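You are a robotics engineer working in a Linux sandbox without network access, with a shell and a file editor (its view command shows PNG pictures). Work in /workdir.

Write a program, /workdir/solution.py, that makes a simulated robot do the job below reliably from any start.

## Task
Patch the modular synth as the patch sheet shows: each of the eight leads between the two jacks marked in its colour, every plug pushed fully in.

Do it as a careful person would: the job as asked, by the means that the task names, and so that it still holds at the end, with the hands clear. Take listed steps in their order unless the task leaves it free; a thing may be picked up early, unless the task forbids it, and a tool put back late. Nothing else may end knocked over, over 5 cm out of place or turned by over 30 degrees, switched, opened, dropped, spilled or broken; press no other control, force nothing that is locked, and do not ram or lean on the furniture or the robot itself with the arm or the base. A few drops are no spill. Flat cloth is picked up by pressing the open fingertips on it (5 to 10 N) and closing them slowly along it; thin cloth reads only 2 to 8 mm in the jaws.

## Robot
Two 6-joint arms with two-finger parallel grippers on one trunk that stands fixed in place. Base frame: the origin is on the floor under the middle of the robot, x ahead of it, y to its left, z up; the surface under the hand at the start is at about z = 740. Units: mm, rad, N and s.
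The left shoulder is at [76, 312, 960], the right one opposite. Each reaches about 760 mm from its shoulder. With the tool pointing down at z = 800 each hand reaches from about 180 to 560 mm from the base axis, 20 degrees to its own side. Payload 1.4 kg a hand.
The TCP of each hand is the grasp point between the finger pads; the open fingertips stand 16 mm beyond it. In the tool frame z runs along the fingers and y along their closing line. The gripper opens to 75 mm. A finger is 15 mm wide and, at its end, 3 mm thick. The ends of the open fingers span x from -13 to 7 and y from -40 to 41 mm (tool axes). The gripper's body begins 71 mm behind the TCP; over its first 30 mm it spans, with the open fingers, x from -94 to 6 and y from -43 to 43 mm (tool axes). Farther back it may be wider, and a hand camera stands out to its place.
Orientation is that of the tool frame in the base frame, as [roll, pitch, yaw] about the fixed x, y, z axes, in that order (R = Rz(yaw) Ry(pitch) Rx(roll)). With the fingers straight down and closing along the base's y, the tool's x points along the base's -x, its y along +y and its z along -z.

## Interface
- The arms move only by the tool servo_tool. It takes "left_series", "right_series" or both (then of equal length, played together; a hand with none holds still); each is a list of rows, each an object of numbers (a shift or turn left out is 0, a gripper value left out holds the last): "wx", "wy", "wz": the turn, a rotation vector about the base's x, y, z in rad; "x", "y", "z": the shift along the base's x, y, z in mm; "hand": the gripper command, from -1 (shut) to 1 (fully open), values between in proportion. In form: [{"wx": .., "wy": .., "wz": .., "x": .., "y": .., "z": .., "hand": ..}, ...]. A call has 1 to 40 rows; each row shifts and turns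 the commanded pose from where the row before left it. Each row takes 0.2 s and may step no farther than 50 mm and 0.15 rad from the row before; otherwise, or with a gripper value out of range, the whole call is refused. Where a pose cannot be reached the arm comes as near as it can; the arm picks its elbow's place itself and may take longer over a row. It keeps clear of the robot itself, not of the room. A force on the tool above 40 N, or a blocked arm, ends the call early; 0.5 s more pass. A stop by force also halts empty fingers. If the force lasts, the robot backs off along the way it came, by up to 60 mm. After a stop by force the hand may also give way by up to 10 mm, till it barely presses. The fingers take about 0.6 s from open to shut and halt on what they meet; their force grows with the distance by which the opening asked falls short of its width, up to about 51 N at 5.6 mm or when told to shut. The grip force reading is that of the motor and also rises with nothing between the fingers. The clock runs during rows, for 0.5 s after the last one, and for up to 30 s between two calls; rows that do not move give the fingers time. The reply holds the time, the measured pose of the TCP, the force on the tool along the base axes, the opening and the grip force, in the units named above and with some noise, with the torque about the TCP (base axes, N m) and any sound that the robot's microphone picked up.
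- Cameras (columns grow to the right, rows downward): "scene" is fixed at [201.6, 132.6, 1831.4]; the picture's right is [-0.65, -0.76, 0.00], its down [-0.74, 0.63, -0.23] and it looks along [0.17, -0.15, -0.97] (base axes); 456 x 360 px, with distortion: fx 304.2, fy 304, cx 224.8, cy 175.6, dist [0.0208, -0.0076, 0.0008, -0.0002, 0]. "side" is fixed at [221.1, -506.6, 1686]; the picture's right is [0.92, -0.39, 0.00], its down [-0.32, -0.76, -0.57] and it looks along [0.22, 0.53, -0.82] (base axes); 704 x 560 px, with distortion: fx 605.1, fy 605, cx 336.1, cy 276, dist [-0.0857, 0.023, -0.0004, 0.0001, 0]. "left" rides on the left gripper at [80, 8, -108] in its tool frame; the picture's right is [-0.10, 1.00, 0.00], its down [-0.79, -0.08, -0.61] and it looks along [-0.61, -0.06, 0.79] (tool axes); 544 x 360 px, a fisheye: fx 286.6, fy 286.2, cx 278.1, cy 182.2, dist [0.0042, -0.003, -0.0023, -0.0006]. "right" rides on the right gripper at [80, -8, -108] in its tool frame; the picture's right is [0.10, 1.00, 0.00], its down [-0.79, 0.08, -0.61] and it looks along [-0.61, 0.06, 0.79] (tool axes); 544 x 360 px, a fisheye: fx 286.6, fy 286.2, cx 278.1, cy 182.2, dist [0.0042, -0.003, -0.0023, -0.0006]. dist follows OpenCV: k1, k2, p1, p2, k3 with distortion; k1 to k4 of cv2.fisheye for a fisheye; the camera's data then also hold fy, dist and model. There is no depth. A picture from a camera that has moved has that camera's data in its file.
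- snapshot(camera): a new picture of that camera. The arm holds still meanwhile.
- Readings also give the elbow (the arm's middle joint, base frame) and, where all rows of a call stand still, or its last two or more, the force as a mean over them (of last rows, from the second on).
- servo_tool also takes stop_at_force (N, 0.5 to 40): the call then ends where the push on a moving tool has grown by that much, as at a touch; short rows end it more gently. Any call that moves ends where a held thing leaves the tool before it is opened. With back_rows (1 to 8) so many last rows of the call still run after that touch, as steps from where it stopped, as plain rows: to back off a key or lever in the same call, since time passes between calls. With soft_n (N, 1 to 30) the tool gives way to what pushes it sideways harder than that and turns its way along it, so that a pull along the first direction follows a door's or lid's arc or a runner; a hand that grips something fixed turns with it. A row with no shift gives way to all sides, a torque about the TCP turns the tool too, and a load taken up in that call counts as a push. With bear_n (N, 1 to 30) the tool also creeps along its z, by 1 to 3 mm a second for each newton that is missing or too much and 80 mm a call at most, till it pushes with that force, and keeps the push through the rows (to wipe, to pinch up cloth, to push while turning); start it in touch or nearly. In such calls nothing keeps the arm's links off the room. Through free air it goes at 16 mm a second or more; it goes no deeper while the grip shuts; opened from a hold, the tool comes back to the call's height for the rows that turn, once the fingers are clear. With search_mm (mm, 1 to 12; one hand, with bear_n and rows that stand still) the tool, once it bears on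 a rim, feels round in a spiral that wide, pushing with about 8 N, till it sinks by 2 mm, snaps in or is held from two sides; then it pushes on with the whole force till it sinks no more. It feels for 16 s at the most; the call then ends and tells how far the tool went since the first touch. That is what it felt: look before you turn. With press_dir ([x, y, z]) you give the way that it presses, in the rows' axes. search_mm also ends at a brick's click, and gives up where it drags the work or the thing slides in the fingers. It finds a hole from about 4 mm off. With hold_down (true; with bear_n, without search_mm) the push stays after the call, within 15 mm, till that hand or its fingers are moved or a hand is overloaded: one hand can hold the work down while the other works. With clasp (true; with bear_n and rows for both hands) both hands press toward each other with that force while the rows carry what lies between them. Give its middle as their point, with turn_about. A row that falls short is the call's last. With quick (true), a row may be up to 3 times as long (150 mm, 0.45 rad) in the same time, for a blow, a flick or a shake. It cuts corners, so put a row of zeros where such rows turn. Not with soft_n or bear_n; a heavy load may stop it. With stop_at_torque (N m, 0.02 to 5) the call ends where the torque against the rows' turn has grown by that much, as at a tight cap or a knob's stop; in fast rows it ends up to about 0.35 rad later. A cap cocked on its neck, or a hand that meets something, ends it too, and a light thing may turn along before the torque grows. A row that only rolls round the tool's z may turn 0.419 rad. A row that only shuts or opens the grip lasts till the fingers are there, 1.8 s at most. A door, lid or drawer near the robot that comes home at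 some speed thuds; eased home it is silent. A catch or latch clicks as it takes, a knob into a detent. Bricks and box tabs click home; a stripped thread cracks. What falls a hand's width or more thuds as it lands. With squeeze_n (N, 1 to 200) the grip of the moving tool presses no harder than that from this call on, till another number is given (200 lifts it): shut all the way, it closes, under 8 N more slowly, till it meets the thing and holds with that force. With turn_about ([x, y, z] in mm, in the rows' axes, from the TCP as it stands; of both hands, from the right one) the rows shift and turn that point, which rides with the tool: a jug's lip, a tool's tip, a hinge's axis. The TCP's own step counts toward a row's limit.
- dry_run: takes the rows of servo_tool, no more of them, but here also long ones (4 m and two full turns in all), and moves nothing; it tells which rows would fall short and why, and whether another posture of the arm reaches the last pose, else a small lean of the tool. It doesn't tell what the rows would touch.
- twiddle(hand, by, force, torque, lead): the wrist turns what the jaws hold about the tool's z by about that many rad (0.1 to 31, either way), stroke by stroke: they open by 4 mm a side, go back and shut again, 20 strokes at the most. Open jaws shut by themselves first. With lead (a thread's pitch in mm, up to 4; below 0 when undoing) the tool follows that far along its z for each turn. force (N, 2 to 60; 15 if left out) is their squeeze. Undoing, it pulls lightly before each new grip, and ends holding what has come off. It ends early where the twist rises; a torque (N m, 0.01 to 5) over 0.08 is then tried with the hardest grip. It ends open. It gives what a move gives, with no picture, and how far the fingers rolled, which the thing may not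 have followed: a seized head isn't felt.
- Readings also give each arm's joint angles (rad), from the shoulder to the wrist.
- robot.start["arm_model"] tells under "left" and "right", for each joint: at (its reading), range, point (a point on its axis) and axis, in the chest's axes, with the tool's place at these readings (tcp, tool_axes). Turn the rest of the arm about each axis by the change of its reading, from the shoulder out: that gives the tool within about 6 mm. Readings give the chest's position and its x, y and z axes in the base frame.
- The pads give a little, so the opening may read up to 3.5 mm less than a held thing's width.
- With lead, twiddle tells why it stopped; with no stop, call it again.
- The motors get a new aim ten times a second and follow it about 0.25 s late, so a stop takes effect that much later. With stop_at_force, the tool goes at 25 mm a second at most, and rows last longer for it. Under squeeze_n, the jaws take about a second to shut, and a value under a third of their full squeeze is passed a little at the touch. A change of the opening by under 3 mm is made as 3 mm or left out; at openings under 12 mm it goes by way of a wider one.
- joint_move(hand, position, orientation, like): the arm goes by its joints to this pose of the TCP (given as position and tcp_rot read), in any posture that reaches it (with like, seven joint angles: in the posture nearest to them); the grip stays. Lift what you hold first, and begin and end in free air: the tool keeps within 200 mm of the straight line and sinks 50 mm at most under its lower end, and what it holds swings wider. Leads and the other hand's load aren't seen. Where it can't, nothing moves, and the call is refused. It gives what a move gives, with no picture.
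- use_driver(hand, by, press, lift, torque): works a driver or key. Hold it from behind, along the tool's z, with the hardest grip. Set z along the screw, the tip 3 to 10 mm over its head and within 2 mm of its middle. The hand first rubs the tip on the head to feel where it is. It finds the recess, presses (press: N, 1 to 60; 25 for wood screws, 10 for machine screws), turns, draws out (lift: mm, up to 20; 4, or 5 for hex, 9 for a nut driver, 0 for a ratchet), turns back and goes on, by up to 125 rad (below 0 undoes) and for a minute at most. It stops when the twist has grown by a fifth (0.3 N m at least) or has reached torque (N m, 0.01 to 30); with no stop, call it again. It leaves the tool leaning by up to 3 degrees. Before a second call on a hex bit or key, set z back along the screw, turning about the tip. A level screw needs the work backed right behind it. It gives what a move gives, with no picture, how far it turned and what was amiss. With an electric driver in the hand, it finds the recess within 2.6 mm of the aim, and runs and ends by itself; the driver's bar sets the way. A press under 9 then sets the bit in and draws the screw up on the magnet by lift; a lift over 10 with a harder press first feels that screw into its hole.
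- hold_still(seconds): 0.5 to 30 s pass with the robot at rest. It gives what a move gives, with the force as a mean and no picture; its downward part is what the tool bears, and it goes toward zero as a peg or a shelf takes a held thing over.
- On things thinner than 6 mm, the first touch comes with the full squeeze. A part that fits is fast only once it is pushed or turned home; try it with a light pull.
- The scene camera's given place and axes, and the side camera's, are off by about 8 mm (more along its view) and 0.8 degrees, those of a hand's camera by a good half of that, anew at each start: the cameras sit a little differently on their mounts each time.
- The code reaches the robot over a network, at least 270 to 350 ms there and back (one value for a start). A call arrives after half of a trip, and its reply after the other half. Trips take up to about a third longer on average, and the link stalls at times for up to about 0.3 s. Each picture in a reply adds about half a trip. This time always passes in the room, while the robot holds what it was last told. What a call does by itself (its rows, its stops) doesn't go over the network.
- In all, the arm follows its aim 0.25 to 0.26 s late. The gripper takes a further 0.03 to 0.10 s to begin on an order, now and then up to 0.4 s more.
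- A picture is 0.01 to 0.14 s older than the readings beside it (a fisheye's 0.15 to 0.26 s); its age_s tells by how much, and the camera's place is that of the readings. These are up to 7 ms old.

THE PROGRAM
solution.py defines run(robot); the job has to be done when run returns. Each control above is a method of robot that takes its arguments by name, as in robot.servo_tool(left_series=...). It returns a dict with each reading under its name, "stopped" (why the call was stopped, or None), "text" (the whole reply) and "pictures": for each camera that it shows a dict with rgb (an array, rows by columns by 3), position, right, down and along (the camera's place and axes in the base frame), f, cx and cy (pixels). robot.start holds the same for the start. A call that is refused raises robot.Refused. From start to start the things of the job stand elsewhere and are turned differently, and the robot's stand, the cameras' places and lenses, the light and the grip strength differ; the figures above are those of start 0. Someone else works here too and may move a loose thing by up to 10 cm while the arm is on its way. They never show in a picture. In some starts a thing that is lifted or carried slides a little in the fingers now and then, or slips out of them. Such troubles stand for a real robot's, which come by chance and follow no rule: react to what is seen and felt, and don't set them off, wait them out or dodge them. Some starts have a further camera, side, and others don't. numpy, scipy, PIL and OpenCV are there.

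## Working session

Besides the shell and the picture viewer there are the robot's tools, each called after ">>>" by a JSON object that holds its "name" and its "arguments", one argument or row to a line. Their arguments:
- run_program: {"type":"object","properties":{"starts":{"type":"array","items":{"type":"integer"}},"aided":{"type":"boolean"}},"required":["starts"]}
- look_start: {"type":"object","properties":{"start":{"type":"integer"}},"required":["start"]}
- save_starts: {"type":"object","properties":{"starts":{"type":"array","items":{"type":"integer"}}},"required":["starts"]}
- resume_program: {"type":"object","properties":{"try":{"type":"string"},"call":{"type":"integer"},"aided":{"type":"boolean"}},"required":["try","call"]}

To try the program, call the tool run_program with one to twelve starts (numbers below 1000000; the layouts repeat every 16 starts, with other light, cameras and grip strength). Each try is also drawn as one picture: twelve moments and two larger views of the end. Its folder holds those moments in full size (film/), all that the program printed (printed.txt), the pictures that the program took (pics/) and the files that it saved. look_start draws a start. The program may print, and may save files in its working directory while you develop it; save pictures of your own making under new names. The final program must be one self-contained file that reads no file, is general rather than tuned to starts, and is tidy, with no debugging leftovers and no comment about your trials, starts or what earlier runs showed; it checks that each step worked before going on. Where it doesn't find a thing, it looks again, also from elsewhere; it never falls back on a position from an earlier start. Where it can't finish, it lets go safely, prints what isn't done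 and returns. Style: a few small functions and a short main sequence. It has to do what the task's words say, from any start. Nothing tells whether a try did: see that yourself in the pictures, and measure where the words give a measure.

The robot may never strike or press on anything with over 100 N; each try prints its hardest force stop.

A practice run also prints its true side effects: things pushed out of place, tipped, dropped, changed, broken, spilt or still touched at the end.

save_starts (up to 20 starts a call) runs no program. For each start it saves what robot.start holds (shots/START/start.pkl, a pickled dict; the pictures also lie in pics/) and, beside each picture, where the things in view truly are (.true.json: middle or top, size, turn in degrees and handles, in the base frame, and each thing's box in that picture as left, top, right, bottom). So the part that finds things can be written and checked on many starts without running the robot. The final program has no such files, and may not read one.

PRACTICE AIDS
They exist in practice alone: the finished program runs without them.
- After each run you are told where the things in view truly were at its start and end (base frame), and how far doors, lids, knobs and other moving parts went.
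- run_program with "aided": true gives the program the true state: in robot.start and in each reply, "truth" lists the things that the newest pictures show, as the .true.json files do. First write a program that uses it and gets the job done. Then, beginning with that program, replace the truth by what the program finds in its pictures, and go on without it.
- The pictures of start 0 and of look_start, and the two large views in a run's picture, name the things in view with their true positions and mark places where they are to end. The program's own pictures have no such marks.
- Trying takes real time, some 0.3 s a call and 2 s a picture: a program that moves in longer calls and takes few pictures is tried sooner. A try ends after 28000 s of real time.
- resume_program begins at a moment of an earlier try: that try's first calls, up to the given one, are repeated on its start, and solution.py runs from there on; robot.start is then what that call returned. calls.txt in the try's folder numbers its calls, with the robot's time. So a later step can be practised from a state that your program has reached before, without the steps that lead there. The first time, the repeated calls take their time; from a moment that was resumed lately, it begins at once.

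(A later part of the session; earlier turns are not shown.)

```bash
cd /workdir; cat src/c_panel.py src/d_plugs.py
```

```text
# ---------------------------------------------------------------- the hand in its own camera

def nominal_mount(hand):
    s = SIDE[hand]
    R = np.array([[-0.0976 * s, -0.787, -0.6092], [0.9952, -0.0772 * s, -0.0597 * s], [0, -0.612, 0.7908]])
    return np.array([80, 8 * s, -108.0]), Rotation.from_matrix(R).as_matrix()


def fit_mount(hand, pictures):
    """The camera's true place on the gripper, from the outline of the open fingers."""
    z = np.arange(14, -31, -2.0)
    outer = np.interp(-z, [-14, -10, -5, 0, 10, 20, 30], [40.1, 40.8, 41.7, 42.4, 44.4, 48.2, 52.45])
    back = np.interp(-z, [-14, -10, 0, 30], [-7, -11, -18.9, -36.9])
    edges = []
    for s in (1, -1):
        for line, lighter in ((np.c_[7 + 0 * z, s * outer, z], s), (np.c_[back, s * 37.5 + 0 * z, z], -s)):
            edges += [(*p, *a, 0, lighter, 0) for p, a in zip(line, unit(np.gradient(line, axis=0)))]
        edges += [(x, s * 37.5, 16, 1, 0, 0, 0, -s, 0.5) for x in (-3, 0, 3)]
        edges += [(7, s * 38.6, 16, 0, 1, 0, 0, 0, 1)] * 4
    X, along, lighter = np.split(np.array(edges), 3, axis=1)
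    view = View(dict(pictures[0], rgb=np.max([p['rgb'] for p in pictures], axis=0)), *nominal_mount(hand))
    fit_regions(view, np.r_[X + 2 * lighter, X + 5 * lighter, X - 1.2 * lighter],
                np.repeat([1, 1, -1], len(X)), view.t, 7, 0.01)
    met, seen = fit_edges(view, X, along, lighter, 10, 0.01, (4, 3, 2, 2))
    return (view.t, view.R) if met > 0.6 * seen else None


def gripper_mask(view, opening):
    """Marks the pixels that the fingers and the gripper's body hide; the view is in tool axes."""
    clear = np.zeros(view.grey.shape, np.float32)
    clear[3:300, 3:-3] = 1
    for s in (1, -1):
        outline = [(7, 16, 3), (-5, 16, 2), (7, 0, 6), (7, -20, 12), (-31, -20, 8), (7, -40, 23), (7, -62, 30),
                   (-60, -50, 20)]
        corners = np.array([(x, s * (opening / 2 + y), z) for x, z, thick in outline for y in (0, thick)])
        cv2.fillConvexPoly(clear, cv2.convexHull(view.project(corners).astype(np.int32)), 0)
    cv2.fillConvexPoly(clear, cv2.convexHull(view.project(np.array(
        [(x, y, z) for x in (8, -60) for y in (-55, 55) for z in (-58, -80)])).astype(np.int32)), 0)
    return cv2.erode(clear, np.ones((3, 3)))


# ---------------------------------------------------------------- the synth's panel

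MODULE = 55.0
ROWS = (-44.6, -10.5)
DARK_MODULES = (1, 4)
NUT = 2.0


def module_tone(y):
    return np.where(np.isin((3 * MODULE - y) // MODULE, DARK_MODULES), -1.0, 1.0)


def panel_regions():
    """Points of the panel and of its black front wall, with their tone."""
    x, y = grid([-59, -51, -38, -33, -23, -18, -3, 6, 15, 51, 59], (np.arange(48) - 23.5) * MODULE / 8)
    tone = module_tone(y) * np.where((x > -54) & (x < -28), -1, 1)
    wall_y, wall_z = grid(np.arange(-154, 155, 14.0), [-4, -14, -30])
    return (np.r_[np.c_[x, y, 0 * x], np.c_[0 * wall_y - 65, wall_y, wall_z]], np.r_[tone, -np.ones(len(wall_y))])


def panel_edges():
    """Points on the panel's edges, each with the edge's direction and its lighter side."""
    edges = []
    for y in np.add.outer((np.arange(6) - 2.5) * MODULE, np.arange(-21, 22, 6)).ravel():
        tone = module_tone(y)
        edges += [(-27.5, y, 0, 0, 1, 0, tone, 0, 0), (-54.7, y, 0, 0, 1, 0, -tone, 0, 0)]
        if tone > 0:
            edges.append((-63.05, y, 0, 0, 1, 0, 1, 0, 0))
    for y in MODULE * np.array([-3, -2, -1, 1, 2, 3]):
        lighter = np.sign(module_tone(y + 1) - module_tone(y - 1)) if abs(y) < 150 else -np.sign(y)
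        edges += [(x, y, 0, 1, 0, 0, 0, lighter, 0) for x in np.r_[-61, -58, -23:61:5]]
    return np.split(np.array(edges, float), 3, axis=1)


def search_panel(view, xs, height, slope, scale):
    """Rough place and axes of the panel, or of its drawing, wherever it is in the picture."""
    X, tone = panel_regions()
    X, tone = scale * X[X[:, 2] == 0][::5], tone[X[:, 2] == 0][::5]
    image = np.dstack([cv2.GaussianBlur(view.grey, (0, 0), 2), view.clear])
    places = np.stack(grid(xs, np.arange(-330, 331, 9.0), [height]), 1)
    found = []
    for yaw in np.radians(np.arange(-30, 31, 4)):
        axes = about(2, yaw) @ about(1, -slope)
        values = sample(image, view.project(places[:, None] + X @ axes.T))
        likeness = correlation(values[..., 0], tone, values[..., 1] > 0.99)
        found.append((likeness.max(), places[likeness.argmax()], axes))
    return max(found, key=lambda f: f[0])[1:]


def register(view, frame, shift, lean, scale=1.0):
    """Moves the view's camera to where the panel in that frame says it is; tells whether that worked."""
    place, axes = frame
    t0, R0 = view.t, view.R
    X, tone = panel_regions()
    used = (X[:, 2] == 0) | (scale == 1)
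    points, along, lighter = panel_edges()
    if shift > 2:
        fit_regions(view, place + scale * X[used] @ axes.T, tone[used], view.t + 130 * view.R[:, 2], shift, lean)
    view.met, seen = fit_edges(view, place + scale * points @ axes.T, along @ axes.T, lighter @ axes.T, shift, lean)
    if view.met < max(70, 0.35 * seen):
        view.t, view.R, view.met = t0, R0, 0
    return view.met > 0


def locate_panel(view, xs, height, slope=0.0, scale=1.0):
    """The frame of the panel, or of its drawing, as this view's camera sees it; None if it doesn't."""
    place, axes = search_panel(view, xs, height, slope, scale)
    t0, R0 = view.t, view.R
    register(view, (place, axes), 12, 0.05, scale)
    back, t = R0 @ view.R.T, view.t
    view.t, view.R = t0, R0
    return (t0 + back @ (place - t), back @ axes) if view.met > 120 else None


def jack_place(jack):
    row, column = jack
    return np.array([ROWS[row], (5.5 - column) * MODULE / 2, NUT])


# ---------------------------------------------------------------- colours and the patch sheet

CHROMA = {'red': (1.0, 0.55), 'orange': (0.52, 0.82), 'yellow': (0.05, 1.1), 'green': (-0.74, 0.14),
          'blue': (-0.42, -0.72), 'purple': (0.34, -0.52), 'pink': (0.46, -0.04)}
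COLOURS = (*CHROMA, 'black')
SHEET_SLOPE, SHEET_SCALE = np.radians(60), 1.195


def chroma(rgb):
    r, g, b = np.moveaxis(np.log(rgb + 12), -1, 0)
    return np.stack([r - g, (r + g) / 2 - b], -1)


def likeness_to(colour, tint):
    """0 for no trace of the colour, 1 for its full strength."""
    aim = np.array(CHROMA[colour])
    along = tint @ unit(aim)
    across = np.abs(tint @ unit([aim[1], -aim[0]]))
    return along / norm(aim) * np.clip(2 - across / (0.07 + 0.16 * np.abs(along)), 0, 1)


def read_sheet(view, frame):
    """The two jacks of each colour, as (row, column); None unless every mark is plain to see."""
    place, axes = frame
    jacks = [(row, column) for row in (0, 1) for column in range(12)]
    ring = heading(np.arange(12) * np.pi / 6)
    dots = SHEET_SCALE * np.array([jack_place(j) * [1, 1, 0] for j in jacks])[:, None]
    inner, middle, outer = (view.project(place + (dots + r * ring) @ axes.T) for r in (2.0, 3.8, 7.6))
    if sample(view.clear, outer).min() < 0.5:
        return None
    rim = np.median(sample(view.rgb, outer), 1)
    white = np.median(chroma(rim[np.argsort(-rim.sum(1))[:12]]), 0)
    tint = chroma(sample(view.rgb, inner).mean(1)) - white
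    marks = {colour: likeness_to(colour, tint) for colour in CHROMA}
    marks['black'] = (np.median(sample(view.grey, outer), 1) - sample(view.grey, middle).mean(1)) * (norm(tint) < 0.3)
    patch = {}
    for colour, strength in marks.items():
        order = np.argsort(-strength)
        if strength[order[1]] < max(0.25, 1.4 * strength[order[2]]):
            return None
        patch[colour] = sorted(jacks[i] for i in order[:2])
    return patch if len({j for pair in patch.values() for j in pair}) == 2 * len(COLOURS) else None


# ---------------------------------------------------------------- plugs in pictures

PIN = 14.0
MIDDLE = 24.0
UNKNOWN = 0.3
Plug = namedtuple('Plug', 'middle axis score')


def colour_map(view, colour, synth):
    """How much each pixel looks like that lead; UNKNOWN where the background could not tell."""
    rgb = cv2.GaussianBlur(view.rgb, (0, 0), 0.6)
    if colour == 'black':
        light = rgb.mean(2)
        around = cv2.morphologyEx(light, cv2.MORPH_CLOSE, np.ones((27, 27)))
        like = np.clip((0.85 - light / (around + 1)) / 0.45, 0, 1) * (norm(chroma(rgb) - view.white) < 0.25)
    else:
        like = np.clip(1.4 * likeness_to(colour, chroma(rgb) - view.white) - 0.25, 0, 1)
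    known = view.clear.copy()
    spans = {'black': [(-182, 182)], 'orange': [(-180, -166), (166, 180)]}
    for span in spans.get(colour, []):
        faces = np.stack(grid(np.linspace(-67, 67, 30), np.linspace(*span, 60), np.linspace(-48, 3, 12)), 1)
        hidden = np.zeros_like(known)
        uv = view.project(synth[0] + faces @ synth[1].T).astype(int)
        uv = uv[(uv >= 0).all(1) & (uv < known.shape[::-1]).all(1)]
        hidden[uv[:, 1], uv[:, 0]] = 1
        known *= 1 - cv2.morphologyEx(hidden, cv2.MORPH_CLOSE, np.ones((15, 15)))
    return ((like - UNKNOWN) * known).astype(np.float32)


def plug_pattern():
    """Points around a plug's outline: length from the tip, offset to the side, weight, shift with the view."""
    parts = [([16, 20, 24, 28, 32], [-3.6, 3.6], 0.8, 0), ([15.2], [-3, 0, 3], 0.3, 1), ([39, 44, 50], [0], 0.3, 0),
             ([16, 20, 24, 28, 32], [-6.5, 6.5], -0.6, 0), ([12.6], [-3.2, 3.2], -0.3, 1),
             ([4, 9], [0], -0.2, 1), ([40, 45], [-5.2, 5.2], -0.3, -1)]
    return np.array([(s, t, w / len(ss) / len(ts), k) for ss, ts, w, k in parts for s in ss for t in ts]).T / [
        [1], [1], [1.4], [1]]


PATTERN = plug_pattern()


def plug_score(sights, middle, axis):
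    """How well plugs with these middles and axes (toward the tip) fit the (view, colour map) pairs; at most 1."""
    length, aside, weight, shift = PATTERN
    total = 0
    for view, image in sights:
        ray = unit(middle - view.t)
        across = np.cross(axis, ray)
        bulge = 4 * np.abs((axis * ray).sum(-1)) / np.maximum(norm(across), 0.3)
        ahead = MIDDLE - length + shift * bulge[..., None]
        X = middle[..., None, :] + ahead[..., None] * axis[..., None, :] + aside[:, None] * unit(across)[..., None, :]
        total = total + sample(image, view.project(X)) @ weight
    return total / len(sights)


def refine_plug(sights, middle, axis, shift=2.0, lean=0.15):
    """The best fit near a guess. One view leaves the plug's distance and its lean toward the camera as they are."""
    ray = unit(middle - sights[0][0].t)
    along = np.outer(ray, ray)
    free, swing = (np.eye(3), np.eye(3)) if len(sights) > 1 else (np.eye(3) - along, along)

    def plugs(x):
        return middle + x[..., :3] @ free, turn(x[..., 3:] @ swing) @ axis

    best, value = maximise(lambda x: plug_score(sights, *plugs(x)), [shift] * 3 + [lean] * 3, 8, 150)
    return Plug(*plugs(best), value)


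def find_plugs(sights, allowed, heights=(TABLE + 5,), slopes=(0,)):
    """The plugs that these sights show, the best first; allowed tells where a middle may be."""
    view, image = sights[0]
    rows, columns = np.nonzero(cv2.blur(image, (3, 3)) > 0.25)
    middles = np.concatenate([view.at_height(np.c_[columns, rows], z) for z in heights])
    middles = middles[allowed(middles)]
    if len(middles) == 0:
        return []
    thick = sum(sample(cv2.GaussianBlur(m, (0, 0), 2.5), v.project(middles)) for v, m in sights)
    middles = middles[np.argsort(-thick)[:6000]]
    middles = middles[np.sort(np.unique(middles // 2.5, axis=0, return_index=True)[1])[:600]]
    axes = np.concatenate([np.cos(s) * heading(np.linspace(0, 2 * np.pi, int(1 + 24 * np.cos(s)), False))
                           - np.sin(s) * UP for s in np.radians(slopes)])
    scores = np.stack([plug_score(sights, middles, axis + 0 * middles) for axis in axes], 1)
    fits, plugs = [], []
    for _ in range(5):
        i, j = np.unravel_index(scores.argmax(), scores.shape)
        fits.append(refine_plug(sights, middles[i], axes[j]))
        scores[norm(middles - fits[-1].middle) < 8] = scores[i] = -1
    for fit in sorted(fits, key=lambda plug: -plug.score):
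        pixels = [view.project(plug.middle + np.outer(np.arange(-22, 15, 4), plug.axis)) for plug in plugs]
        apart = 7 * view.focal[0] / norm(fit.middle - view.t)
        if fit.score > 0.5 and all(norm(line - view.project(fit.middle)).min() > apart for line in pixels):
            plugs.append(fit)
    return plugs[:2]


def held_tip(views, mount, tip, axis):
    """The tip of a held plug in tool axes, from the dark outline that all these views share; and its contrast."""
    camera = View(views[0].picture, *mount)
    image = np.log(np.max([view.rgb.min(2) for view in views], axis=0) + 20)
    outline = [(13.3, y, -1, 0) for y in (-3.6, -3, -2.4, 2.4, 3, 3.6)] + [(0, 0, -1, 0)] * 2
    outline += [(s, k * 1.7, 0, k) for s in (3, 6, 9, 12) for k in (-1, 1)] + [(14.3, k * 4.4, 0, k) for k in (-1, 1)]
    X, outward = np.moveaxis(np.reshape(outline, (-1, 2, 2)) @ [-axis, [0, 1, 0]], 1, 0)
    along, aside = grid(np.arange(-9, 9, 0.1), np.arange(-1.5, 1.5, 0.1))
    tips = tip * [1, 0, 1] + np.outer(along, axis) + np.outer(aside, [0, 1, 0])
    contrast = sum(k * sample(image, camera.project(tips[:, None] + X + k * d * outward))
                   for k in (1, -1) for d in (0.3, 0.7)).mean(1) / 2
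    return tips[contrast.argmax()], contrast.max()


def held_plug(views, poses, tip, axis, ray):
    """The tip and axis of a held plug in tool axes, and how clearly these views from the side show its pin.

    The tip lies on the ray. Each view but the first has a tool pose, and is compared with those before it."""
    depth, swing = grid(np.arange(-10, 10, 0.25), np.radians(np.arange(-27, 28, 1.5)))
    tips, axes = tip + np.outer(depth, ray), about(1, swing) @ axis
    length, aside = grid([1, 3, 5, 7, 9, 11], [-2.7, -1, 1, 2.7])
    images = [view.rgb / view.rgb.mean() for view in views]
    total = -0.25 * (swing / 0.35) ** 2
    for i, (view, (p, R)) in enumerate(zip(views[1:], poses), 1):
        window = np.ix_(*[np.clip(np.arange(-60, 60) + int(c), 0, size - 1)
                          for c, size in zip(view.project(p + R @ tip)[::-1], view.grey.shape)])
        change = np.min([np.abs(images[i] - np.median(images[i][window] / (earlier[window] + 1e-3)) * earlier).mean(2)
                         for earlier in images[:i]], axis=0)
        change = np.minimum(change / 0.25, 1) - 0.4
        for finger in np.swapaxes(hand_points(9)[:64].reshape(-1, 2, 4, 3), 0, 1):
            hull = cv2.convexHull(view.project(p + finger.reshape(-1, 3) @ R.T).round().astype(np.int32))
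            cv2.polylines(cv2.fillConvexPoly(change, hull, 0), [hull], True, 0, 2)
        ends, ways = p + tips @ R.T, axes @ R.T
        across = unit(np.cross(ways, ends - view.t))
        X = ends[:, None] - length[:, None] * ways[:, None] + aside[:, None] * across[:, None]
        total = total + sample(change, view.project(X)) @ np.sign(2 - np.abs(aside)) / 12 / len(poses)
    best = total.argmax()
    return tips[best], axes[best], total[best]
```

```bash
cd /workdir; cat src/e_arm.py src/f_survey.py
```

```text
# ---------------------------------------------------------------- moving an arm

STIFFNESS = np.array([280, 280, 350, 11.5, 11.5, 11.5]) * 1000.0


class Setback(Exception):
    """A step didn't work and has to be tried anew."""


def as_rows(steps):
    return [dict(zip(('x', 'y', 'z', 'wx', 'wy', 'wz'), map(float, step))) for step in steps]


class Arm:
    """An arm and its camera. Its poses are the readings, corrected by what the camera last saw of the panel."""

    def __init__(self, robot, hand):
        self.robot, self.hand, self.reading = robot, hand, robot.start
        self.offset, self.mount, self.white = np.zeros(6), nominal_mount(hand), np.zeros(2)
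        self.home = self.joints()
        self.command, self.force, self.snapped = None, np.zeros(3), False
        self.tip = self.axis = None

    def read(self, name):
        return np.array(self.reading[f'{self.hand}_{name}'])

    def joints(self):
        R = Rotation.from_euler('xyz', self.read('tcp_rot')).as_matrix()
        return inverse(self.hand, self.read('position'), R)[0] + self.offset

    def pose(self):
        return forward(self.hand, self.joints())[:2]

    def radial(self, point):
        return np.arctan2(point[..., 1] - 300 * SIDE[self.hand], point[..., 0] - 60)

    def slant(self):
        return np.arctan2(self.axis[0], self.axis[2])

    def outline(self, q):
        p, R, links = forward(self.hand, q)
        return np.concatenate([p[..., None, :] + hand_points(10)[::3] @ np.swapaxes(R, -1, -2), links], -2)

    def steps(self, path):
        p, R, _ = forward(self.hand, path)
        return np.c_[np.diff(p, axis=0), rotvec(R[1:] @ R[:-1].transpose(0, 2, 1))]

    def follow(self, goals, step=35.0, opening=None, still=0, **options):
        """Moves through these joint angles; tells whether it got there without a stop."""
        path = [self.joints()]
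        for goal in goals:
            steps = self.steps(np.linspace(path[-1], goal, 21) - self.offset)
            count = np.ceil(20 * max(norm(steps[:, :3]).max() / step, norm(steps[:, 3:]).max() / 0.13, 0.01))
            path += list(np.linspace(path[-1], goal, int(count) + 1)[1:])
        self.command, self.force = None, np.zeros(3)
        rows = as_rows(self.steps(np.array(path + [path[-1]] * still) - self.offset))
        if opening is not None:
            rows[0]['hand'] = opening / 37.5 - 1
        return all(self.send(rows[i:i + 40], **options) for i in range(0, len(rows), 40))

    def send(self, rows, **options):
        self.reading = self.robot.servo_tool(**{self.hand + '_series': rows}, **options)
        self.snapped |= 'snap' in str(self.reading.get('heard'))
        if self.reading['stopped']:
            self.command = None
        return not self.reading['stopped']

    def solve(self, p, R):
        q, margin = inverse(self.hand, p, R)
        if margin < 0:
            raise Setback('a pose is out of reach')
        return q

    def move(self, p, R=None, **options):
        return self.follow([self.solve(p, self.pose()[1] if R is None else R)], **options)

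    def shift(self, by, **options):
        return self.move(self.pose()[0] + by, **options)

    def grip(self, opening):
        self.send([{'hand': opening / 37.5 - 1}])
        return float(self.read('opening'))

    def holds_plug(self):
        return 7 < self.read('opening') < 10

    def tip_place(self):
        p, R = self.pose()
        return p + R @ self.tip

    def nudge(self, shift, push=(0, 0, 0), rows=1):
        """Shifts the command, and leads the soft joints so that the held tip pushes that much more."""
        J = jacobian(self.hand, self.joints(), self.tip_place())
        if self.command is None:
            self.command = self.joints() - self.offset
        goal = self.command + np.linalg.solve(J, np.r_[shift, 0, 0, 0]) + J[:3].T @ push / STIFFNESS
        steps = self.steps(np.linspace(self.command, goal, rows + 1))
        self.command, self.force = goal, self.force + push
        return self.send(as_rows(steps) + [{'x': 0}])

    def relax(self):
        """Takes back what the nudges have led the joints by."""
        for rows in (5, 2, 1):
            if self.command is not None:
                last, self.command = self.command, self.joints() - self.offset
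                self.send(as_rows(self.steps(np.linspace(last, self.command, rows + 1))))
        self.command, self.force = None, np.zeros(3)

    def picture(self):
        """A new view, placed by the arm's pose."""
        view = View(self.robot.snapshot(camera=self.hand)['pictures'][self.hand], *self.mount)
        view.clear, view.white = gripper_mask(view, float(self.read('opening'))), self.white
        p, R = self.pose()
        view.t, view.R, view.joints = p + R @ view.t, R @ view.R, self.joints() - self.offset
        return view

    def tool_of(self, view):
        R = view.R @ self.mount[1].T
        return view.t - R @ self.mount[0], R

    def trust(self, view):
        self.offset = inverse(self.hand, *self.tool_of(view))[0] - view.joints


# ---------------------------------------------------------------- the bench and the room it leaves

def hand_points(opening):
    """Points on the fingers (the first eight at their ends), the gripper's body and the camera, in tool axes."""
    z = np.array([16, 10, 4, -3, -11, -20, -30, -40, -52, -64.0])
    back = np.interp(-z, [-16, 0, 30, 64], [-4.5, -19, -37, -64])
    thick = np.interp(-z, [-16, 0, 20, 40, 64], [3, 6, 12, 21, 28])
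    fingers = [(x, s * (opening / 2 + y), zi) for zi, b, t in zip(z, back, thick)
               for s in (1, -1) for x, y in ((7, 0), (7, t), (b, 0), (b, 0.7 * t))]
    body = np.stack(grid(np.linspace(6, -97, 6), [-47, -16, 16, 47], [-69, -93, -117, -141]), 1)
    body = body[(np.abs(body - [-45, 0, -120]) > 45).any(1)]
    camera = np.stack(grid([62, 98], [-26, 26], [-92, -128]), 1)
    return np.r_[fingers, body, camera]


def box_distance(X, low, high):
    beyond = np.maximum(np.subtract(low, X), X - high)
    return norm(np.maximum(beyond, 0)) + np.minimum(beyond.max(-1), 0)


class Bench:
    """What is known of the synth, the sheet and the leads."""

    def __init__(self, robot):
        self.arms = {hand: Arm(robot, hand) for hand in SIDE}
        self.synth = self.sheet = self.patch = None
        self.plugged, self.seated, self.seen = {}, set(), {}

    def place(self, X):
        return self.synth[0] + np.asarray(X) @ self.synth[1].T

    def local(self, X):
        return (X - self.synth[0]) @ self.synth[1]

    def jack(self, jack):
        return self.place(jack_place(jack))

    def room(self, X):
        """Distance to the synth with its knobs and plugs, and to the sheet."""
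        Y = self.local(X)
        room = np.minimum(box_distance(Y, [-66, -176, -99], [66, 176, 1]),
                          box_distance(Y, [26, -160, 0], [43, 160, 17]))
        for jack in self.plugged:
            foot = jack_place(jack)
            room = np.minimum(room, box_distance(Y, foot, foot + 28 * UP) - 5)
        if self.sheet:
            room = np.minimum(room, box_distance((X - self.sheet[0]) @ self.sheet[1], [-195, -220, -200], [125, 220, 0]))
        return room

    def clearance(self, arm, p, R, opening):
        """For tool poses: joint angles, room to the joints' limits, and the hand's distance from everything.

        The fingers' ends may touch the table."""
        q, margin = inverse(arm.hand, p, R)
        X = p[..., None, :] + hand_points(opening) @ np.swapaxes(R, -1, -2)
        links = forward(arm.hand, q)[2][..., 1:, :]
        gaps = [self.room(X), X[..., 48:, 2] - TABLE, np.minimum(self.room(links), links[..., 2] - TABLE) - 45]
        return q, margin, np.concatenate(gaps, -1).min(-1)

    def look(self, arm, shift=7.0, lean=0.02):
        """A view from the arm; where it shows enough of the panel, that corrects the arm's pose."""
        view = arm.picture()
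        if shift and register(view, self.synth, shift, lean):
            arm.trust(view)
        return view


def raised(arm, q, height):
    """Joint angles that bring the hand's lowest point up to a height, drawing back where the reach ends."""
    p, R, _ = forward(arm.hand, q)
    rise = max(0, height - (p + hand_points(20) @ R.T)[:, 2].min())
    back, part = grid(np.arange(0, 150, 10), [1, 0.75, 0.5, 0.25, 0])
    qs, margin = inverse(arm.hand, p + np.outer(part * rise, UP) - np.outer(back, heading(arm.radial(p))), R)
    return qs[np.argmin(back + 2 * rise * (1 - part) + 1e4 * (margin < 0.03))] if margin.max() >= 0.03 else q


def travel(bench, arm, goal, height=900.0, **options):
    """Goes up, across and down to the goal, the other arm out of the way."""
    other = bench.arms[OTHER[arm.hand]]
    if norm(other.joints() - other.home) > 0.35:
        other.follow([raised(other, other.joints(), 920), other.home])
    way = [raised(arm, q, height) for q in (arm.joints(), goal)]
    if not arm.follow(way + [goal], **options):
        raise Setback('the arm met something on its way')


def viewpoint(bench, arm, target, aside=0.0, distance=280.0, leans=range(-10, 66, 5), beside=None):
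    """Joint angles from which the camera sees the target above the fingertips, at the first lean that it can."""
    lean, swing, far = grid(np.radians(leans), np.radians(np.arange(-60, 61, 10)), distance * np.array([1, 1.2, 1.5]))
    R = leaning(arm.radial(target) + swing, lean)
    p = target - (R @ arm.mount[1] @ unit([0, -0.27, 1])) * far[:, None] - R @ arm.mount[0]
    q, margin, gap = bench.clearance(arm, p, R, 10)
    if beside is not None:
        gap = np.minimum(gap, norm(arm.outline(q)[:, :, None] - beside).min((1, 2)) - 35)
    cost = np.abs(lean - lean[0]) + 2 * np.abs(swing - aside) + 2 * far / distance
    return q[np.argmin(cost + 100 * ((margin < 0.1) | (gap < 45) | (p[:, 2] < 830)))]

# ---------------------------------------------------------------- getting to know the bench

def calibrate_camera(bench, arm):
    """Fits the camera's mount from pictures of the open fingers over the table."""
    pictures = [arm.robot.start['pictures'][arm.hand]]
    for y in (330, 250, 170):
        travel(bench, arm, arm.solve(np.array([380, SIDE[arm.hand] * y, 930]), leaning(0, 0.14)), opening=75)
        pictures.append(arm.robot.snapshot(camera=arm.hand)['pictures'][arm.hand])
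        mount = fit_mount(arm.hand, pictures)
        if mount:
            arm.mount = mount
            return


def sight_synth(bench, arm):
    """A view with the whole panel in it, and the panel's frame as that view has it."""
    s = SIDE[arm.hand]
    for x, y, lean in ((470, 100, 0.38), (450, 0, 0.45), (450, 200, 0.38), (420, 100, 0.2)):
        travel(bench, arm, arm.solve(np.array([x, s * y, 930]), leaning(-0.35 * s, lean)), opening=0)
        view = arm.picture()
        frame = locate_panel(view, np.arange(410, 700, 7.0), PANEL)
        if frame and view.met > 170:
            return view, frame
    raise Setback('the synth was not found')


def panel_white(view, frame):
    X, tone = panel_regions()
    uv = view.project(frame[0] + X[(tone > 0) & (np.abs(X[:, 1] + MODULE / 2) > MODULE / 2)] @ frame[1].T)
    return np.median(chroma(sample(view.rgb, uv[sample(view.clear, uv) > 0.99])), 0)


def find_synth(bench):
    """Places the synth where the positions that the arms read agree best with their views of it."""
    sights = []
    for arm in bench.arms.values():
        calibrate_camera(bench, arm)
        outer = arm.picture()
        inner, frame = sight_synth(bench, arm)
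        arm.white = panel_white(inner, frame)
        for view in (outer, inner):
            if register(view, frame, 8, 0.02):
                view.t, view.R = (view.t - frame[0]) @ frame[1], frame[1].T @ view.R
                sights.append((arm, view))
    local = np.array([arm.tool_of(view)[0] for arm, view in sights]) @ [1, 1j, 0]
    read = np.array([forward(arm.hand, view.joints)[0] for arm, view in sights]) @ [1, 1j, 0]
    yaw = np.angle(np.vdot(local - local.mean(), read - read.mean()))
    centre = read.mean() - np.exp(1j * yaw) * local.mean()
    bench.synth = np.array([centre.real, centre.imag, PANEL]), about(2, yaw)
    for arm, view in sights:
        view.t, view.R = bench.place(view.t), bench.synth[1] @ view.R
        arm.trust(view)


def find_synth_again(bench, arm):
    _, (place, axes) = sight_synth(bench, arm)
    if norm(place - bench.synth[0]) > 15 or norm(rotvec(axes @ bench.synth[1].T)) > 0.05:
        bench.synth = np.r_[place[:2], PANEL], about(2, rotvec(axes)[2])


def read_patch(bench):
    """Reads the sheet from one place after another until two readings agree."""
    readings = []
    for aside, distance in ((0, 300), (-40, 270), (40, 330), (80, 300), (-80, 300), (0, 380)) * 2:
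        for arm in list(bench.arms.values())[::-1 if bench.synth[0][1] < 0 else 1]:
            middle = bench.sheet[0] if bench.sheet else bench.synth[0] + [250, 0, 115]
            goal = viewpoint(bench, arm, middle + [0, aside, 0], -0.6 * arm.radial(middle), distance, (50, 55, 60))
            travel(bench, arm, goal, opening=0)
            view = arm.picture()
            frame = locate_panel(view, np.arange(660, 960, 10.0), 907, SHEET_SLOPE, SHEET_SCALE)
            patch = frame and read_sheet(view, frame)
            if patch:
                bench.sheet = frame
                if patch in readings:
                    bench.patch = patch
                    return
                readings.append(patch)
                break
    raise Setback('the patch sheet could not be read')
```

```bash
cd /workdir; cat src/g_take.py src/y_main.py
```

```text
# ---------------------------------------------------------------- finding and taking a plug

GRIP_POINT = np.array([-2, 0, 11.7])
TIP_REACH = 26.5
NARROW, WIDE = 16.0, 44.0
Grasp = namedtuple('Grasp', 'cost p R way slant opening')


def free_space(bench):
    return lambda X: (X[:, 0] > 240) & (X[:, 0] < 800) & (np.abs(X[:, 1]) < 650) & (bench.room(X) > 2)


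def sight(bench, arm, colour, shift=7.0):
    view = bench.look(arm, shift)
    return view, colour_map(view, colour, bench.synth)


def survey_leads(bench):
    """Notes roughly where each lead lies."""
    best = {}
    for arm in bench.arms.values():
        s = SIDE[arm.hand]
        for target in ((380, 110 * s), (380, 330 * s), (520, bench.synth[0][1] + 290 * s),
                       (660, bench.synth[0][1] + 290 * s)):
            travel(bench, arm, viewpoint(bench, arm, np.r_[target, TABLE], distance=320), opening=0)
            view = bench.look(arm)
            for colour in COLOURS:
                plugs = find_plugs([(view, colour_map(view, colour, bench.synth))], free_space(bench))
                if sum(plug.score - 0.45 for plug in plugs) > best.get(colour, 0):
                    best[colour] = sum(plug.score - 0.45 for plug in plugs)
                    bench.seen[colour] = np.mean([plug.middle for plug in plugs], axis=0)


def plugs_near(bench, colour, target, standing):
    """The loose plugs of a lead near a place. It takes two views to measure one that its cord holds up."""
    arm = bench.arms['left' if target[1] > 0 else 'right']
    sights = []
    for aside, leans in ((-0.5, range(15, 50, 5)), (0.5, range(15, 50, 5))) if standing else ((0, range(-10, 66, 5)),):
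        travel(bench, arm, viewpoint(bench, arm, target, aside, 260, leans), opening=0, still=1)
        sights.append(sight(bench, arm, colour))
    say('met', [s[0].met for s in sights])
    if standing:
        return find_plugs(sights, free_space(bench), TABLE + np.arange(1, 75, 4), (0, 22, 45, 68, 88))
    return find_plugs(sights, free_space(bench))


def plan_grasp(bench, arm, plug, loose=False):
    """The best way to take a plug, or None. A loose grasp serves for moving the lead, not for plugging."""
    slant, twist, roll = grid(np.radians([53, 70, 90, 110, 130] if loose else [47, 50, 53, 56, 60]),
                              np.radians([0, -25, 25, -45, 45] if loose else [0]),
                              np.radians(np.arange(-180, 180, 9 if loose else 4)))
    axis = about(2, twist) @ plug.axis
    level = unit(np.cross(axis, UP) + [1e-6, 0, 0])
    way = np.cos(roll)[:, None] * np.cross(axis, level) + np.sin(roll)[:, None] * level
    x = np.sin(slant)[:, None] * axis - np.cos(slant)[:, None] * way
    z = np.cos(slant)[:, None] * axis + np.sin(slant)[:, None] * way
    R = np.stack([x, np.cross(z, x), z], -1)
    middle = plug.middle + UP * max(0, TABLE + 4.5 - plug.middle[2])
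    p = middle + (0 if loose else MIDDLE - TIP_REACH) * axis - R @ GRIP_POINT
    _, margin, gap = bench.clearance(arm, p, R, 2 * NARROW if loose else NARROW)
    _, margin_before, gap_before = bench.clearance(arm, p - 40 * way + 10 * UP, R, WIDE)
    dig = TABLE - (p[:, None] + hand_points(NARROW)[:8] @ R.transpose(0, 2, 1))[..., 2].min(1)
    margin, gap = np.minimum(margin, margin_before), np.minimum(gap, gap_before)
    cost = (5 * np.abs(slant - 0.82) + 6 * np.abs(twist) + np.maximum(dig, 0) + np.maximum(14 - gap, 0) / 4
            + 4 * np.maximum(0.25 - margin, 0) + 0.7 * (1 + way[:, 2]))
    cost[(margin < 0.05) | (gap < 4) | (dig > 3)] = np.inf
    i = cost.argmin()
    if np.isfinite(cost[i]):
        return Grasp(cost[i], p[i] + plug.middle - middle, R[i], way[i], slant[i], NARROW + 22 * abs(twist[i]))


def look_closer(bench, arm, colour, plug, shift):
    found = refine_plug([sight(bench, arm, colour, 0)], plug.middle, plug.axis, shift, 0.03 * shift)
    say('closer', found.middle - plug.middle, np.degrees(np.arccos(min(1, found.axis @ plug.axis))), found.score)
    if found.score < 0.45:
        raise Setback('the plug is no longer there')
    return found


def descend(arm, goal, R, way, beyond):
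    """Goes along the way in short steps, to so far beyond the goal or until the fingers touch something."""
    for _ in range(8):
        left = (goal - arm.pose()[0]) @ way
        arm.move(goal + (3.5 - left) * way, R)
        now = (goal - arm.pose()[0]) @ way
        say('down', now, (arm.pose()[0] - goal) @ R[:, 1], arm.read('force'))
        if now < 1.5 - beyond or left - now < 1.5:
            return


def take(bench, arm, colour, plug, loose=False):
    """Grips a plug and notes how it sits in the fingers."""
    grasp = plan_grasp(bench, arm, plug, loose)
    travel(bench, arm, arm.solve(grasp.p - 55 * grasp.way + 10 * UP, grasp.R), opening=0, still=1)
    say('met', bench.look(arm).met)
    arm.move(grasp.p - 38 * grasp.way + 5 * UP, grasp.R, opening=WIDE, step=10, still=2)
    plug = look_closer(bench, arm, colour, plug, 5.0)
    grasp = plan_grasp(bench, arm, plug, loose)
    if not grasp:
        raise Setback('the plug cannot be reached')
    arm.move(grasp.p - 18 * grasp.way, grasp.R, step=10, opening=30, still=1)
    near = look_closer(bench, arm, colour, plug, 1.5)
    goal = grasp.p + near.middle - plug.middle
    lying = plug.axis[2] > -0.25
    arm.move(goal - (9 if lying else 6) * grasp.way, grasp.R, opening=grasp.opening, step=5, still=1)
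    descend(arm, goal, grasp.R, grasp.way, 12 if lying else 3.5)
    bench.look(arm, 0)
    p, R = arm.pose()
    arm.grip(0)
    middle = near.middle + grasp.way * ((p - goal) @ grasp.way) * lying
    arm.axis = unit((near.axis @ R) * [1, 0, 1])
    arm.tip = ((middle + MIDDLE * near.axis - p) @ R) * [1, 0, 1]
    say('opening', arm.read('opening'), 'tip', arm.tip, 'slant', np.degrees(arm.slant()), 'cost', grasp.cost, 'way', grasp.way)
    if not arm.holds_plug():
        raise Setback('the plug was missed')
    arm.shift(25 * UP - 15 * grasp.way, step=12)

# ---------------------------------------------------------------- the job

def open_jacks(bench, colour):
    return [jack for jack in bench.patch[colour] if jack not in bench.plugged]


def jack_costs(bench, arm, colour):
    """The cost of each open jack of a lead that this arm reaches; the back row comes first."""
    slant = np.radians(53)
    tip = GRIP_POINT + TIP_REACH * np.array([np.sin(slant), 0, np.cos(slant)])
    plans = {jack: plan_insertion(bench, arm, jack, tip, slant) for jack in open_jacks(bench, colour)}
    return {jack: plan[0] - 2 * jack[0] for jack, plan in plans.items() if plan}


def find_lead(bench, colour):
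    for _ in range(2):
        if colour in bench.seen:
            plugs = plugs_near(bench, colour, bench.seen[colour], len(open_jacks(bench, colour)) == 1)
            say('found', colour, [(q.middle.round(), round(np.degrees(np.arctan2(q.axis[1], q.axis[0]))), round(np.degrees(np.arcsin(-q.axis[2]))), round(q.score, 2).item()) for q in plugs], truth(colour))
            if plugs:
                return plugs[:len(open_jacks(bench, colour))]
        survey_leads(bench)
    raise Setback('the lead was not found')


def best_grasp(bench, plugs, arms, loose):
    """The best choice of arm and plug, given a cost for each arm; None if there is none."""
    choices = [(grasp.cost + cost - 8 * plug.score + RNG.random(), arm, plug) for arm, cost in arms.items()
               for plug in plugs for grasp in [plan_grasp(bench, arm, plug, loose)] if grasp]
    return min(choices, key=lambda choice: choice[0])[1:] if choices else None


def plug_one_end(bench, colour):
    plugs = find_lead(bench, colour)
    jacks = {arm: costs for arm in bench.arms.values() for costs in [jack_costs(bench, arm, colour)] if costs}
    arms = {arm: min(costs.values()) for arm, costs in jacks.items()}
    both_loose = len(open_jacks(bench, colour)) == 2
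    choice = best_grasp(bench, plugs, arms, False)
    if not choice:
        choice = best_grasp(bench, plugs, dict.fromkeys(bench.arms.values(), 0), True)
        if not choice:
            raise Setback('no plug can be reached')
        say('relocate', colour, choice[0].hand)
        take(bench, choice[0], colour, choice[1], loose=True)
        receiver = min(arms, key=arms.get)
        if both_loose:
            lay_out(bench, choice[0], receiver)
            bench.seen[colour] = before_synth(bench, 80 * SIDE[receiver.hand], 60)
        else:
            bench.seen[colour] = before_synth(bench, bench.jack(open_jacks(bench, colour)[0])[1], 80)
            put_down(bench, choice[0], bench.seen[colour])
        return
    arm, plug = choice
    arm.colour = colour
    jack = min(jacks[arm], key=jacks[arm].get)
    say('take', colour, arm.hand, jack)
    take(bench, arm, colour, plug)
    if both_loose:
        lift_out(bench, arm)
        bench.seen[colour] = landing = before_synth(bench, 0.6 * bench.jack(jack)[1], 75)
        carry(arm, [hanging_over(arm, landing, HANGING), hanging_over(arm, landing, 900)])
    insert(bench, arm, jack, colour)
    say('DONE', colour, jack, arm.snapped)


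def recover(bench, colour):
    """Puts down whatever a hand still holds."""
    for arm in bench.arms.values():
        if arm.holds_plug():
            arm.shift(30 * UP, step=10)
            bench.seen[colour] = before_synth(bench, arm.pose()[0][1], 80)
            put_down(bench, arm, bench.seen[colour])
        elif arm.pose()[0][2] < 850:
            let_go(arm)


def patch_lead(bench, colour):
    for _ in range(4):
        if open_jacks(bench, colour):
            try:
                plug_one_end(bench, colour)
            except Setback as setback:
                say('SETBACK', colour, setback)
                recover(bench, colour)


def run(robot):
    bench = Bench(robot)
    find_synth(bench)
    read_patch(bench)
    survey_leads(bench)
    for colour in sorted(COLOURS, key=lambda colour: bench.patch[colour][1][1])[:LIMIT]:
        patch_lead(bench, colour)
    for arm in bench.arms.values():
        travel(bench, arm, arm.home)
    print(len(bench.plugged), 'plugs in')
```

```bash
cd /workdir; cat src/h_plug_in.py; cat dev/mk.sh dev/hook.py dev/x0.py
```

```text
# ---------------------------------------------------------------- carrying a lead

HANGING = 1130.0


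def carry(arm, goals, step=25.0):
    if not arm.follow(goals, step=step) or not arm.holds_plug():
        raise Setback('the plug did not stay in the fingers')


def hanging_over(arm, point, height):
    """Joint angles from which the loose end of a held lead hangs above a point, or as near as can be."""
    lean, back = grid(np.radians([45, 35, 25, 55, 15]), np.arange(0, 200, 10))
    azimuth = arm.radial(point)
    p = np.r_[point[:2], height] - np.outer(50 + back, heading(azimuth))
    q, margin = inverse(arm.hand, p, leaning(azimuth, lean))
    return q[np.argmin(back + 30 * np.abs(lean - lean[0]) + 1e4 * (margin < 0.05))]


def lift_out(bench, arm):
    """Lifts a whole lead clear of the others."""
    start = arm.tip_place()
    carry(arm, [raised(arm, arm.joints(), 900), hanging_over(arm, start, HANGING)])
    arm.robot.hold_still(seconds=1.0)


def before_synth(bench, y, distance):
    """The point on the table at that y which lies so far before the synth's front wall."""
    place, axes = bench.synth
    return np.array([place[0] - (65 + distance + (y - place[1]) * axes[1, 0]) / axes[0, 0], y, TABLE])


def lay_out(bench, arm, receiver):
    """Lays the held lead down before the synth, with one plug handy for the receiving arm."""
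    lift_out(bench, arm)
    s = SIDE[receiver.hand]
    start, end = before_synth(bench, 130 * s, 50), before_synth(bench, -130 * s, 100)
    carry(arm, [hanging_over(arm, start, HANGING), hanging_over(arm, start, 975),
                hanging_over(arm, (start + end) / 2, 880)])
    put_down(bench, arm, end)


def put_down(bench, arm, point):
    lean = np.radians(np.arange(0, 46, 5))
    q, margin = inverse(arm.hand, point + 42 * UP, leaning(arm.radial(point), lean))
    carry(arm, [raised(arm, q[np.argmax(margin > 0.08)], 830), q[np.argmax(margin > 0.08)]], 15)
    let_go(arm)


def let_go(arm):
    arm.grip(WIDE)
    arm.follow([raised(arm, arm.joints(), 860)], step=20)


# ---------------------------------------------------------------- plugging in

LEAN = np.radians(54)


def plan_insertion(bench, arm, jack, tip, slant):
    """The cost and the tool axes of the best way to hold a plug over a jack, or None."""
    hole = bench.jack(jack)
    square = np.arctan2(bench.synth[1][1, 0], bench.synth[1][0, 0])
    azimuth, tilt = grid(square + np.radians(np.arange(-65, 66, 5)), np.radians([6, 4, 2, 0, -2, -4]))
    R = leaning(azimuth, slant - tilt)
    _, margin_above, _ = bench.clearance(arm, hole + 30 * UP - R @ tip, R, 9)
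    _, margin, gap = bench.clearance(arm, hole - PIN * UP - R @ tip, R, 9)
    margin = np.minimum(margin, margin_above)
    cost = (np.abs(azimuth - square) + 1.5 * np.abs(azimuth - arm.radial(hole)) + 10 * np.abs(tilt)
            + 16 * np.maximum(slant - tilt - LEAN, 0) + np.maximum(2.5 - gap, 0) / 2 + 6 * np.maximum(0.25 - margin, 0))
    cost[(margin < 0.04) | (gap < -4)] = np.inf
    return (cost.min(), R[cost.argmin()]) if np.isfinite(cost.min()) else None


def holding_axes(bench, arm, jack):
    plan = plan_insertion(bench, arm, jack, arm.tip, arm.slant())
    if not plan or plan[1][2, 2] > -0.48:
        raise Setback('the plug cannot be brought to the jack as it is held')
    R = plan[1]
    say('plan', jack, arm.hand, 'az', np.degrees(np.arctan2(R[1, 2], R[0, 2])), 'lean', np.degrees(np.arccos(-R[2, 2])), 'cost', plan[0])
    return R


def measure_grip(bench, arm, hole, R):
    """Lowers the held plug toward a jack, while both cameras measure how it sits in the fingers."""
    other = bench.arms[OTHER[arm.hand]]
    square = np.arctan2(R[1, 2], R[0, 2]) + 1.3 * SIDE[arm.hand] - other.radial(hole)
    beside = arm.outline(np.array([arm.joints(), arm.solve(hole - R @ arm.tip, R)])).reshape(-1, 3)
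    goal = viewpoint(bench, other, hole + 25 * UP, square, 210, (40, 35, 45, 30, 50, 25), beside)
    other.follow([raised(other, goal, 880), goal], opening=0, still=2)
    own, side = [], [bench.look(other)]
    for height, aside in ((48, 6), (32, -6), (16, 0)):
        carry(arm, [arm.solve(hole + height * UP + aside * R[:, 1] - R @ arm.tip, R)] * 2, 15)
        own.append(bench.look(arm))
        side.append(bench.look(other, 2))
    tip, contrast = held_tip(own, arm.mount, arm.tip, arm.axis)
    say('held', (tip - arm.tip) @ arm.axis, tip[1], contrast, [v.met for v in own], [v.met for v in side])
    if contrast < 0.15 or not own[-1].met:
        raise Setback('the plug or the panel is not to be seen')
    rec('grip', tip0=arm.tip, axis0=arm.axis, tip=tip, hole=hole, colour=arm.colour, hand=arm.hand)
    arm.tip = tip
    tip, axis, clarity = held_plug(side, [arm.tool_of(view) for view in own], tip, arm.axis, unit(tip - arm.mount[0]))
    say('side', (tip - arm.tip) @ unit(tip - arm.mount[0]), np.degrees(np.arctan2(axis[0], axis[2]) - arm.slant()), clarity, 'tilt', np.degrees(np.arccos(-(R @ axis)[2])), truth(arm.colour))
    if clarity > 0.25:
        arm.tip, arm.axis = tip, axis


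def hover(bench, arm, aim, R):
    """Brings the held tip to just above a point."""
    for height in (5, 2.5, 2, 2):
        arm.move(aim + height * UP - R @ arm.tip, R, step=6, still=1)
        if not bench.look(arm, 2).met and not bench.look(arm).met:
            raise Setback('the panel is not to be seen')
        miss = arm.tip_place() - aim
        say('hover', miss)
        if height < 5 and norm(miss[:2]) < 0.9 and miss[2] < 3.5:
            return


def press(bench, arm, hole, most, depth=np.inf):
    """Pushes the held plug straight down, harder each time, till it snaps in or that force or depth is reached."""
    most = min(most, 4300 / abs(jacobian(arm.hand, arm.joints(), hole)[2, 3]))
    heights, felt = [arm.tip_place()[2]] * 2, np.zeros(3)
    while not arm.snapped and felt[2] < most and -arm.force[2] < 1.3 * most and heights[-1] > hole[2] - depth:
        if not arm.nudge((heights[-1] - heights[-2]) * UP, 0.3 * felt * [1, 1, 0] - 4.5 * UP, 2):
            break
        seen = not arm.snapped and bench.look(arm, 2).met
        heights.append(arm.tip_place()[2] if seen else heights[-1])
        felt = arm.read('force') * (1 if heights[-1] < hole[2] - 2.6 else UP)
        say('push', seen, arm.tip_place() - hole, 'cmd', arm.force, 'felt', arm.read('force'), [t for t in truth(arm.colour) if norm(t[0] - hole) < 30])
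    arm.relax()
    return hole[2] - heights[-1]


def find_hole(bench, arm, hole, R):
    """Sets the tip on the jack and pushes; where it doesn't sink in, tries a little to one side."""
    arm.snapped = False
    for ahead, aside in ((0.5, 0), (2, 0), (-1, 0), (0.5, 1.2), (0.5, -1.2), (3.5, 0), (-2.5, 0)):
        aim = hole + ahead * unit(R[:, 2] * [1, 1, 0]) + aside * R[:, 1]
        hover(bench, arm, aim, R)
        arm.nudge((aim - arm.tip_place()) * [0.7, 0.7, 1], rows=2)
        depth = press(bench, arm, hole, 10, 5.5)
        if depth > 3.5 or arm.snapped:
            return depth
    raise Setback('the hole was not found')


def upright_hold(bench, arm, jack):
    """The most upright hold on a plug in a jack, where the wrist is strongest: tool axes and tip, or None."""
    for slant in np.radians([20, 26, 32, 38, 44, 50]):
        tip = GRIP_POINT + [3, 0, -2] + (TIP_REACH + 1.5) * np.array([np.sin(slant), 0, np.cos(slant)])
        plan = plan_insertion(bench, arm, jack, tip, slant)
        if plan:
            say('upright', np.degrees(slant))
            return plan[1], tip


def press_home(bench, arm, jack, depth):
    """With the open fingers beside a plug that is partly in: takes it anew and presses till it snaps."""
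    hole = bench.jack(jack)
    R, arm.tip = upright_hold(bench, arm, jack)
    for higher in (0, 3):
        goal = hole + (higher - depth) * UP - R @ arm.tip
        p, now = arm.pose()
        way = turn(np.outer([0.25, 0.5, 0.75, 1], rotvec(R @ now.T))) @ now
        arm.follow([arm.solve(*pose) for pose in zip(np.linspace(p, goal, 5)[1:], way)], step=8, still=1)
        for _ in range(3):
            bench.look(arm)
            say('regrip', arm.pose()[0] - goal)
            if norm(arm.pose()[0] - goal) < 1.5:
                break
            arm.move(goal, R, step=4, still=1)
        arm.grip(0)
        if arm.holds_plug():
            depth = min(press(bench, arm, hole, 32) + higher, PIN - 3)
        arm.grip(NARROW)
        if arm.snapped:
            return


def insert(bench, arm, jack, colour):
    hole = bench.jack(jack)
    R = holding_axes(bench, arm, jack)
    before = hole + 70 * UP - 40 * unit(R[:, 2] * [1, 1, 0]) - R @ arm.tip
    carry(arm, [raised(arm, arm.joints(), 850), arm.solve(before, R)], 20)
    measure_grip(bench, arm, hole, R)
    depth = find_hole(bench, arm, hole, holding_axes(bench, arm, jack))
    arm.grip(NARROW)
    try:
        if not arm.snapped:
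            press_home(bench, arm, jack, depth)
    finally:
        bench.plugged[jack] = colour
        arm.shift(-45 * arm.pose()[1][:, 2], step=12)
    if arm.snapped:
        bench.seated.add(jack)
#!/bin/bash
# mk.sh [experiment.py] : builds solution.py with the development hooks
cd /workdir; cat src/[a-z]_*.py $1 dev/hook.py > solution.py; python -m pyflakes solution.py 2>/dev/null | head; python -c "import ast;ast.parse(open('solution.py').read())"

# ================================================================ development hooks
import pickle, time, sys
np.set_printoptions(precision=2, suppress=True, linewidth=200)
LOG = open('log.pk', 'wb'); T0 = time.time()
def rec(kind, **kw):
    pickle.dump((kind, Proxy.n, kw), LOG); LOG.flush()
def pack(r):
    r = {k: v for k, v in r.items() if k not in ('arm_model',)}
    if 'pictures' in r:
        r['pictures'] = {c: dict(p, rgb=cv2.imencode('.png', p['rgb'])[1]) for c, p in r['pictures'].items() if c in SIDE}
    return r
class Proxy:
    n = 0; t = 0; truth = None
    def __init__(s, robot):
        s.robot, s.start, s.Refused = robot, robot.start, robot.Refused; rec('start', r=pack(robot.start))
    def __getattr__(s, name):
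        def f(**kw):
            r = getattr(s.robot, name)(**kw); Proxy.n += 1; Proxy.t = r.get('time', Proxy.t)
            if name == 'snapshot': Proxy.truth = r.get('truth')
            rec('call', name=name, kw=kw, r=pack(r))
            if r.get('stopped') and 'as was asked' not in r['stopped']: say('STOP', r['stopped'][:150])
            if r.get('heard'): say('heard', r['heard'])
            return r
        return f
TXT = open('notes.txt', 'w')
def say(*a):
    print(f'[{Proxy.n} {Proxy.t:.0f}s]', *[round(float(x), 2) if isinstance(x, (float, np.floating)) else x for x in a], file=TXT, flush=True)
def truth(c): return [(t['centre'], t.get('tilt')) for t in Proxy.truth or [] if t['name'].startswith(c) and 'plug' in t['name']]
def state(b):
    return dict(synth=b.synth, sheet=b.sheet, patch=b.patch, plugged=dict(b.plugged), seen=dict(b.seen), arms={h: dict(offset=a.offset, mount=a.mount, white=a.white, home=a.home) for h, a in b.arms.items()})
_look = Bench.look
def look(self, arm, *a, **k):
    o = arm.offset.copy(); v = _look(self, arm, *a, **k)
    p, R, _ = forward(arm.hand, v.joints + o); p1, R1 = arm.tool_of(v)
    rec('look', hand=arm.hand, t=v.t, R=v.R, met=v.met, opening=float(arm.read('opening')), moved=p1 - p, state=state(self), caller=sys._getframe(1).f_code.co_name)
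    return v
Bench.look = look
_run = run
def run(robot):
    try: _run(Proxy(robot))
    except Exception:
        import traceback; say(traceback.format_exc()[-900:]); print("EXC")
    finally: say('end', 'real', time.time() - T0)
LIMIT = 8
```

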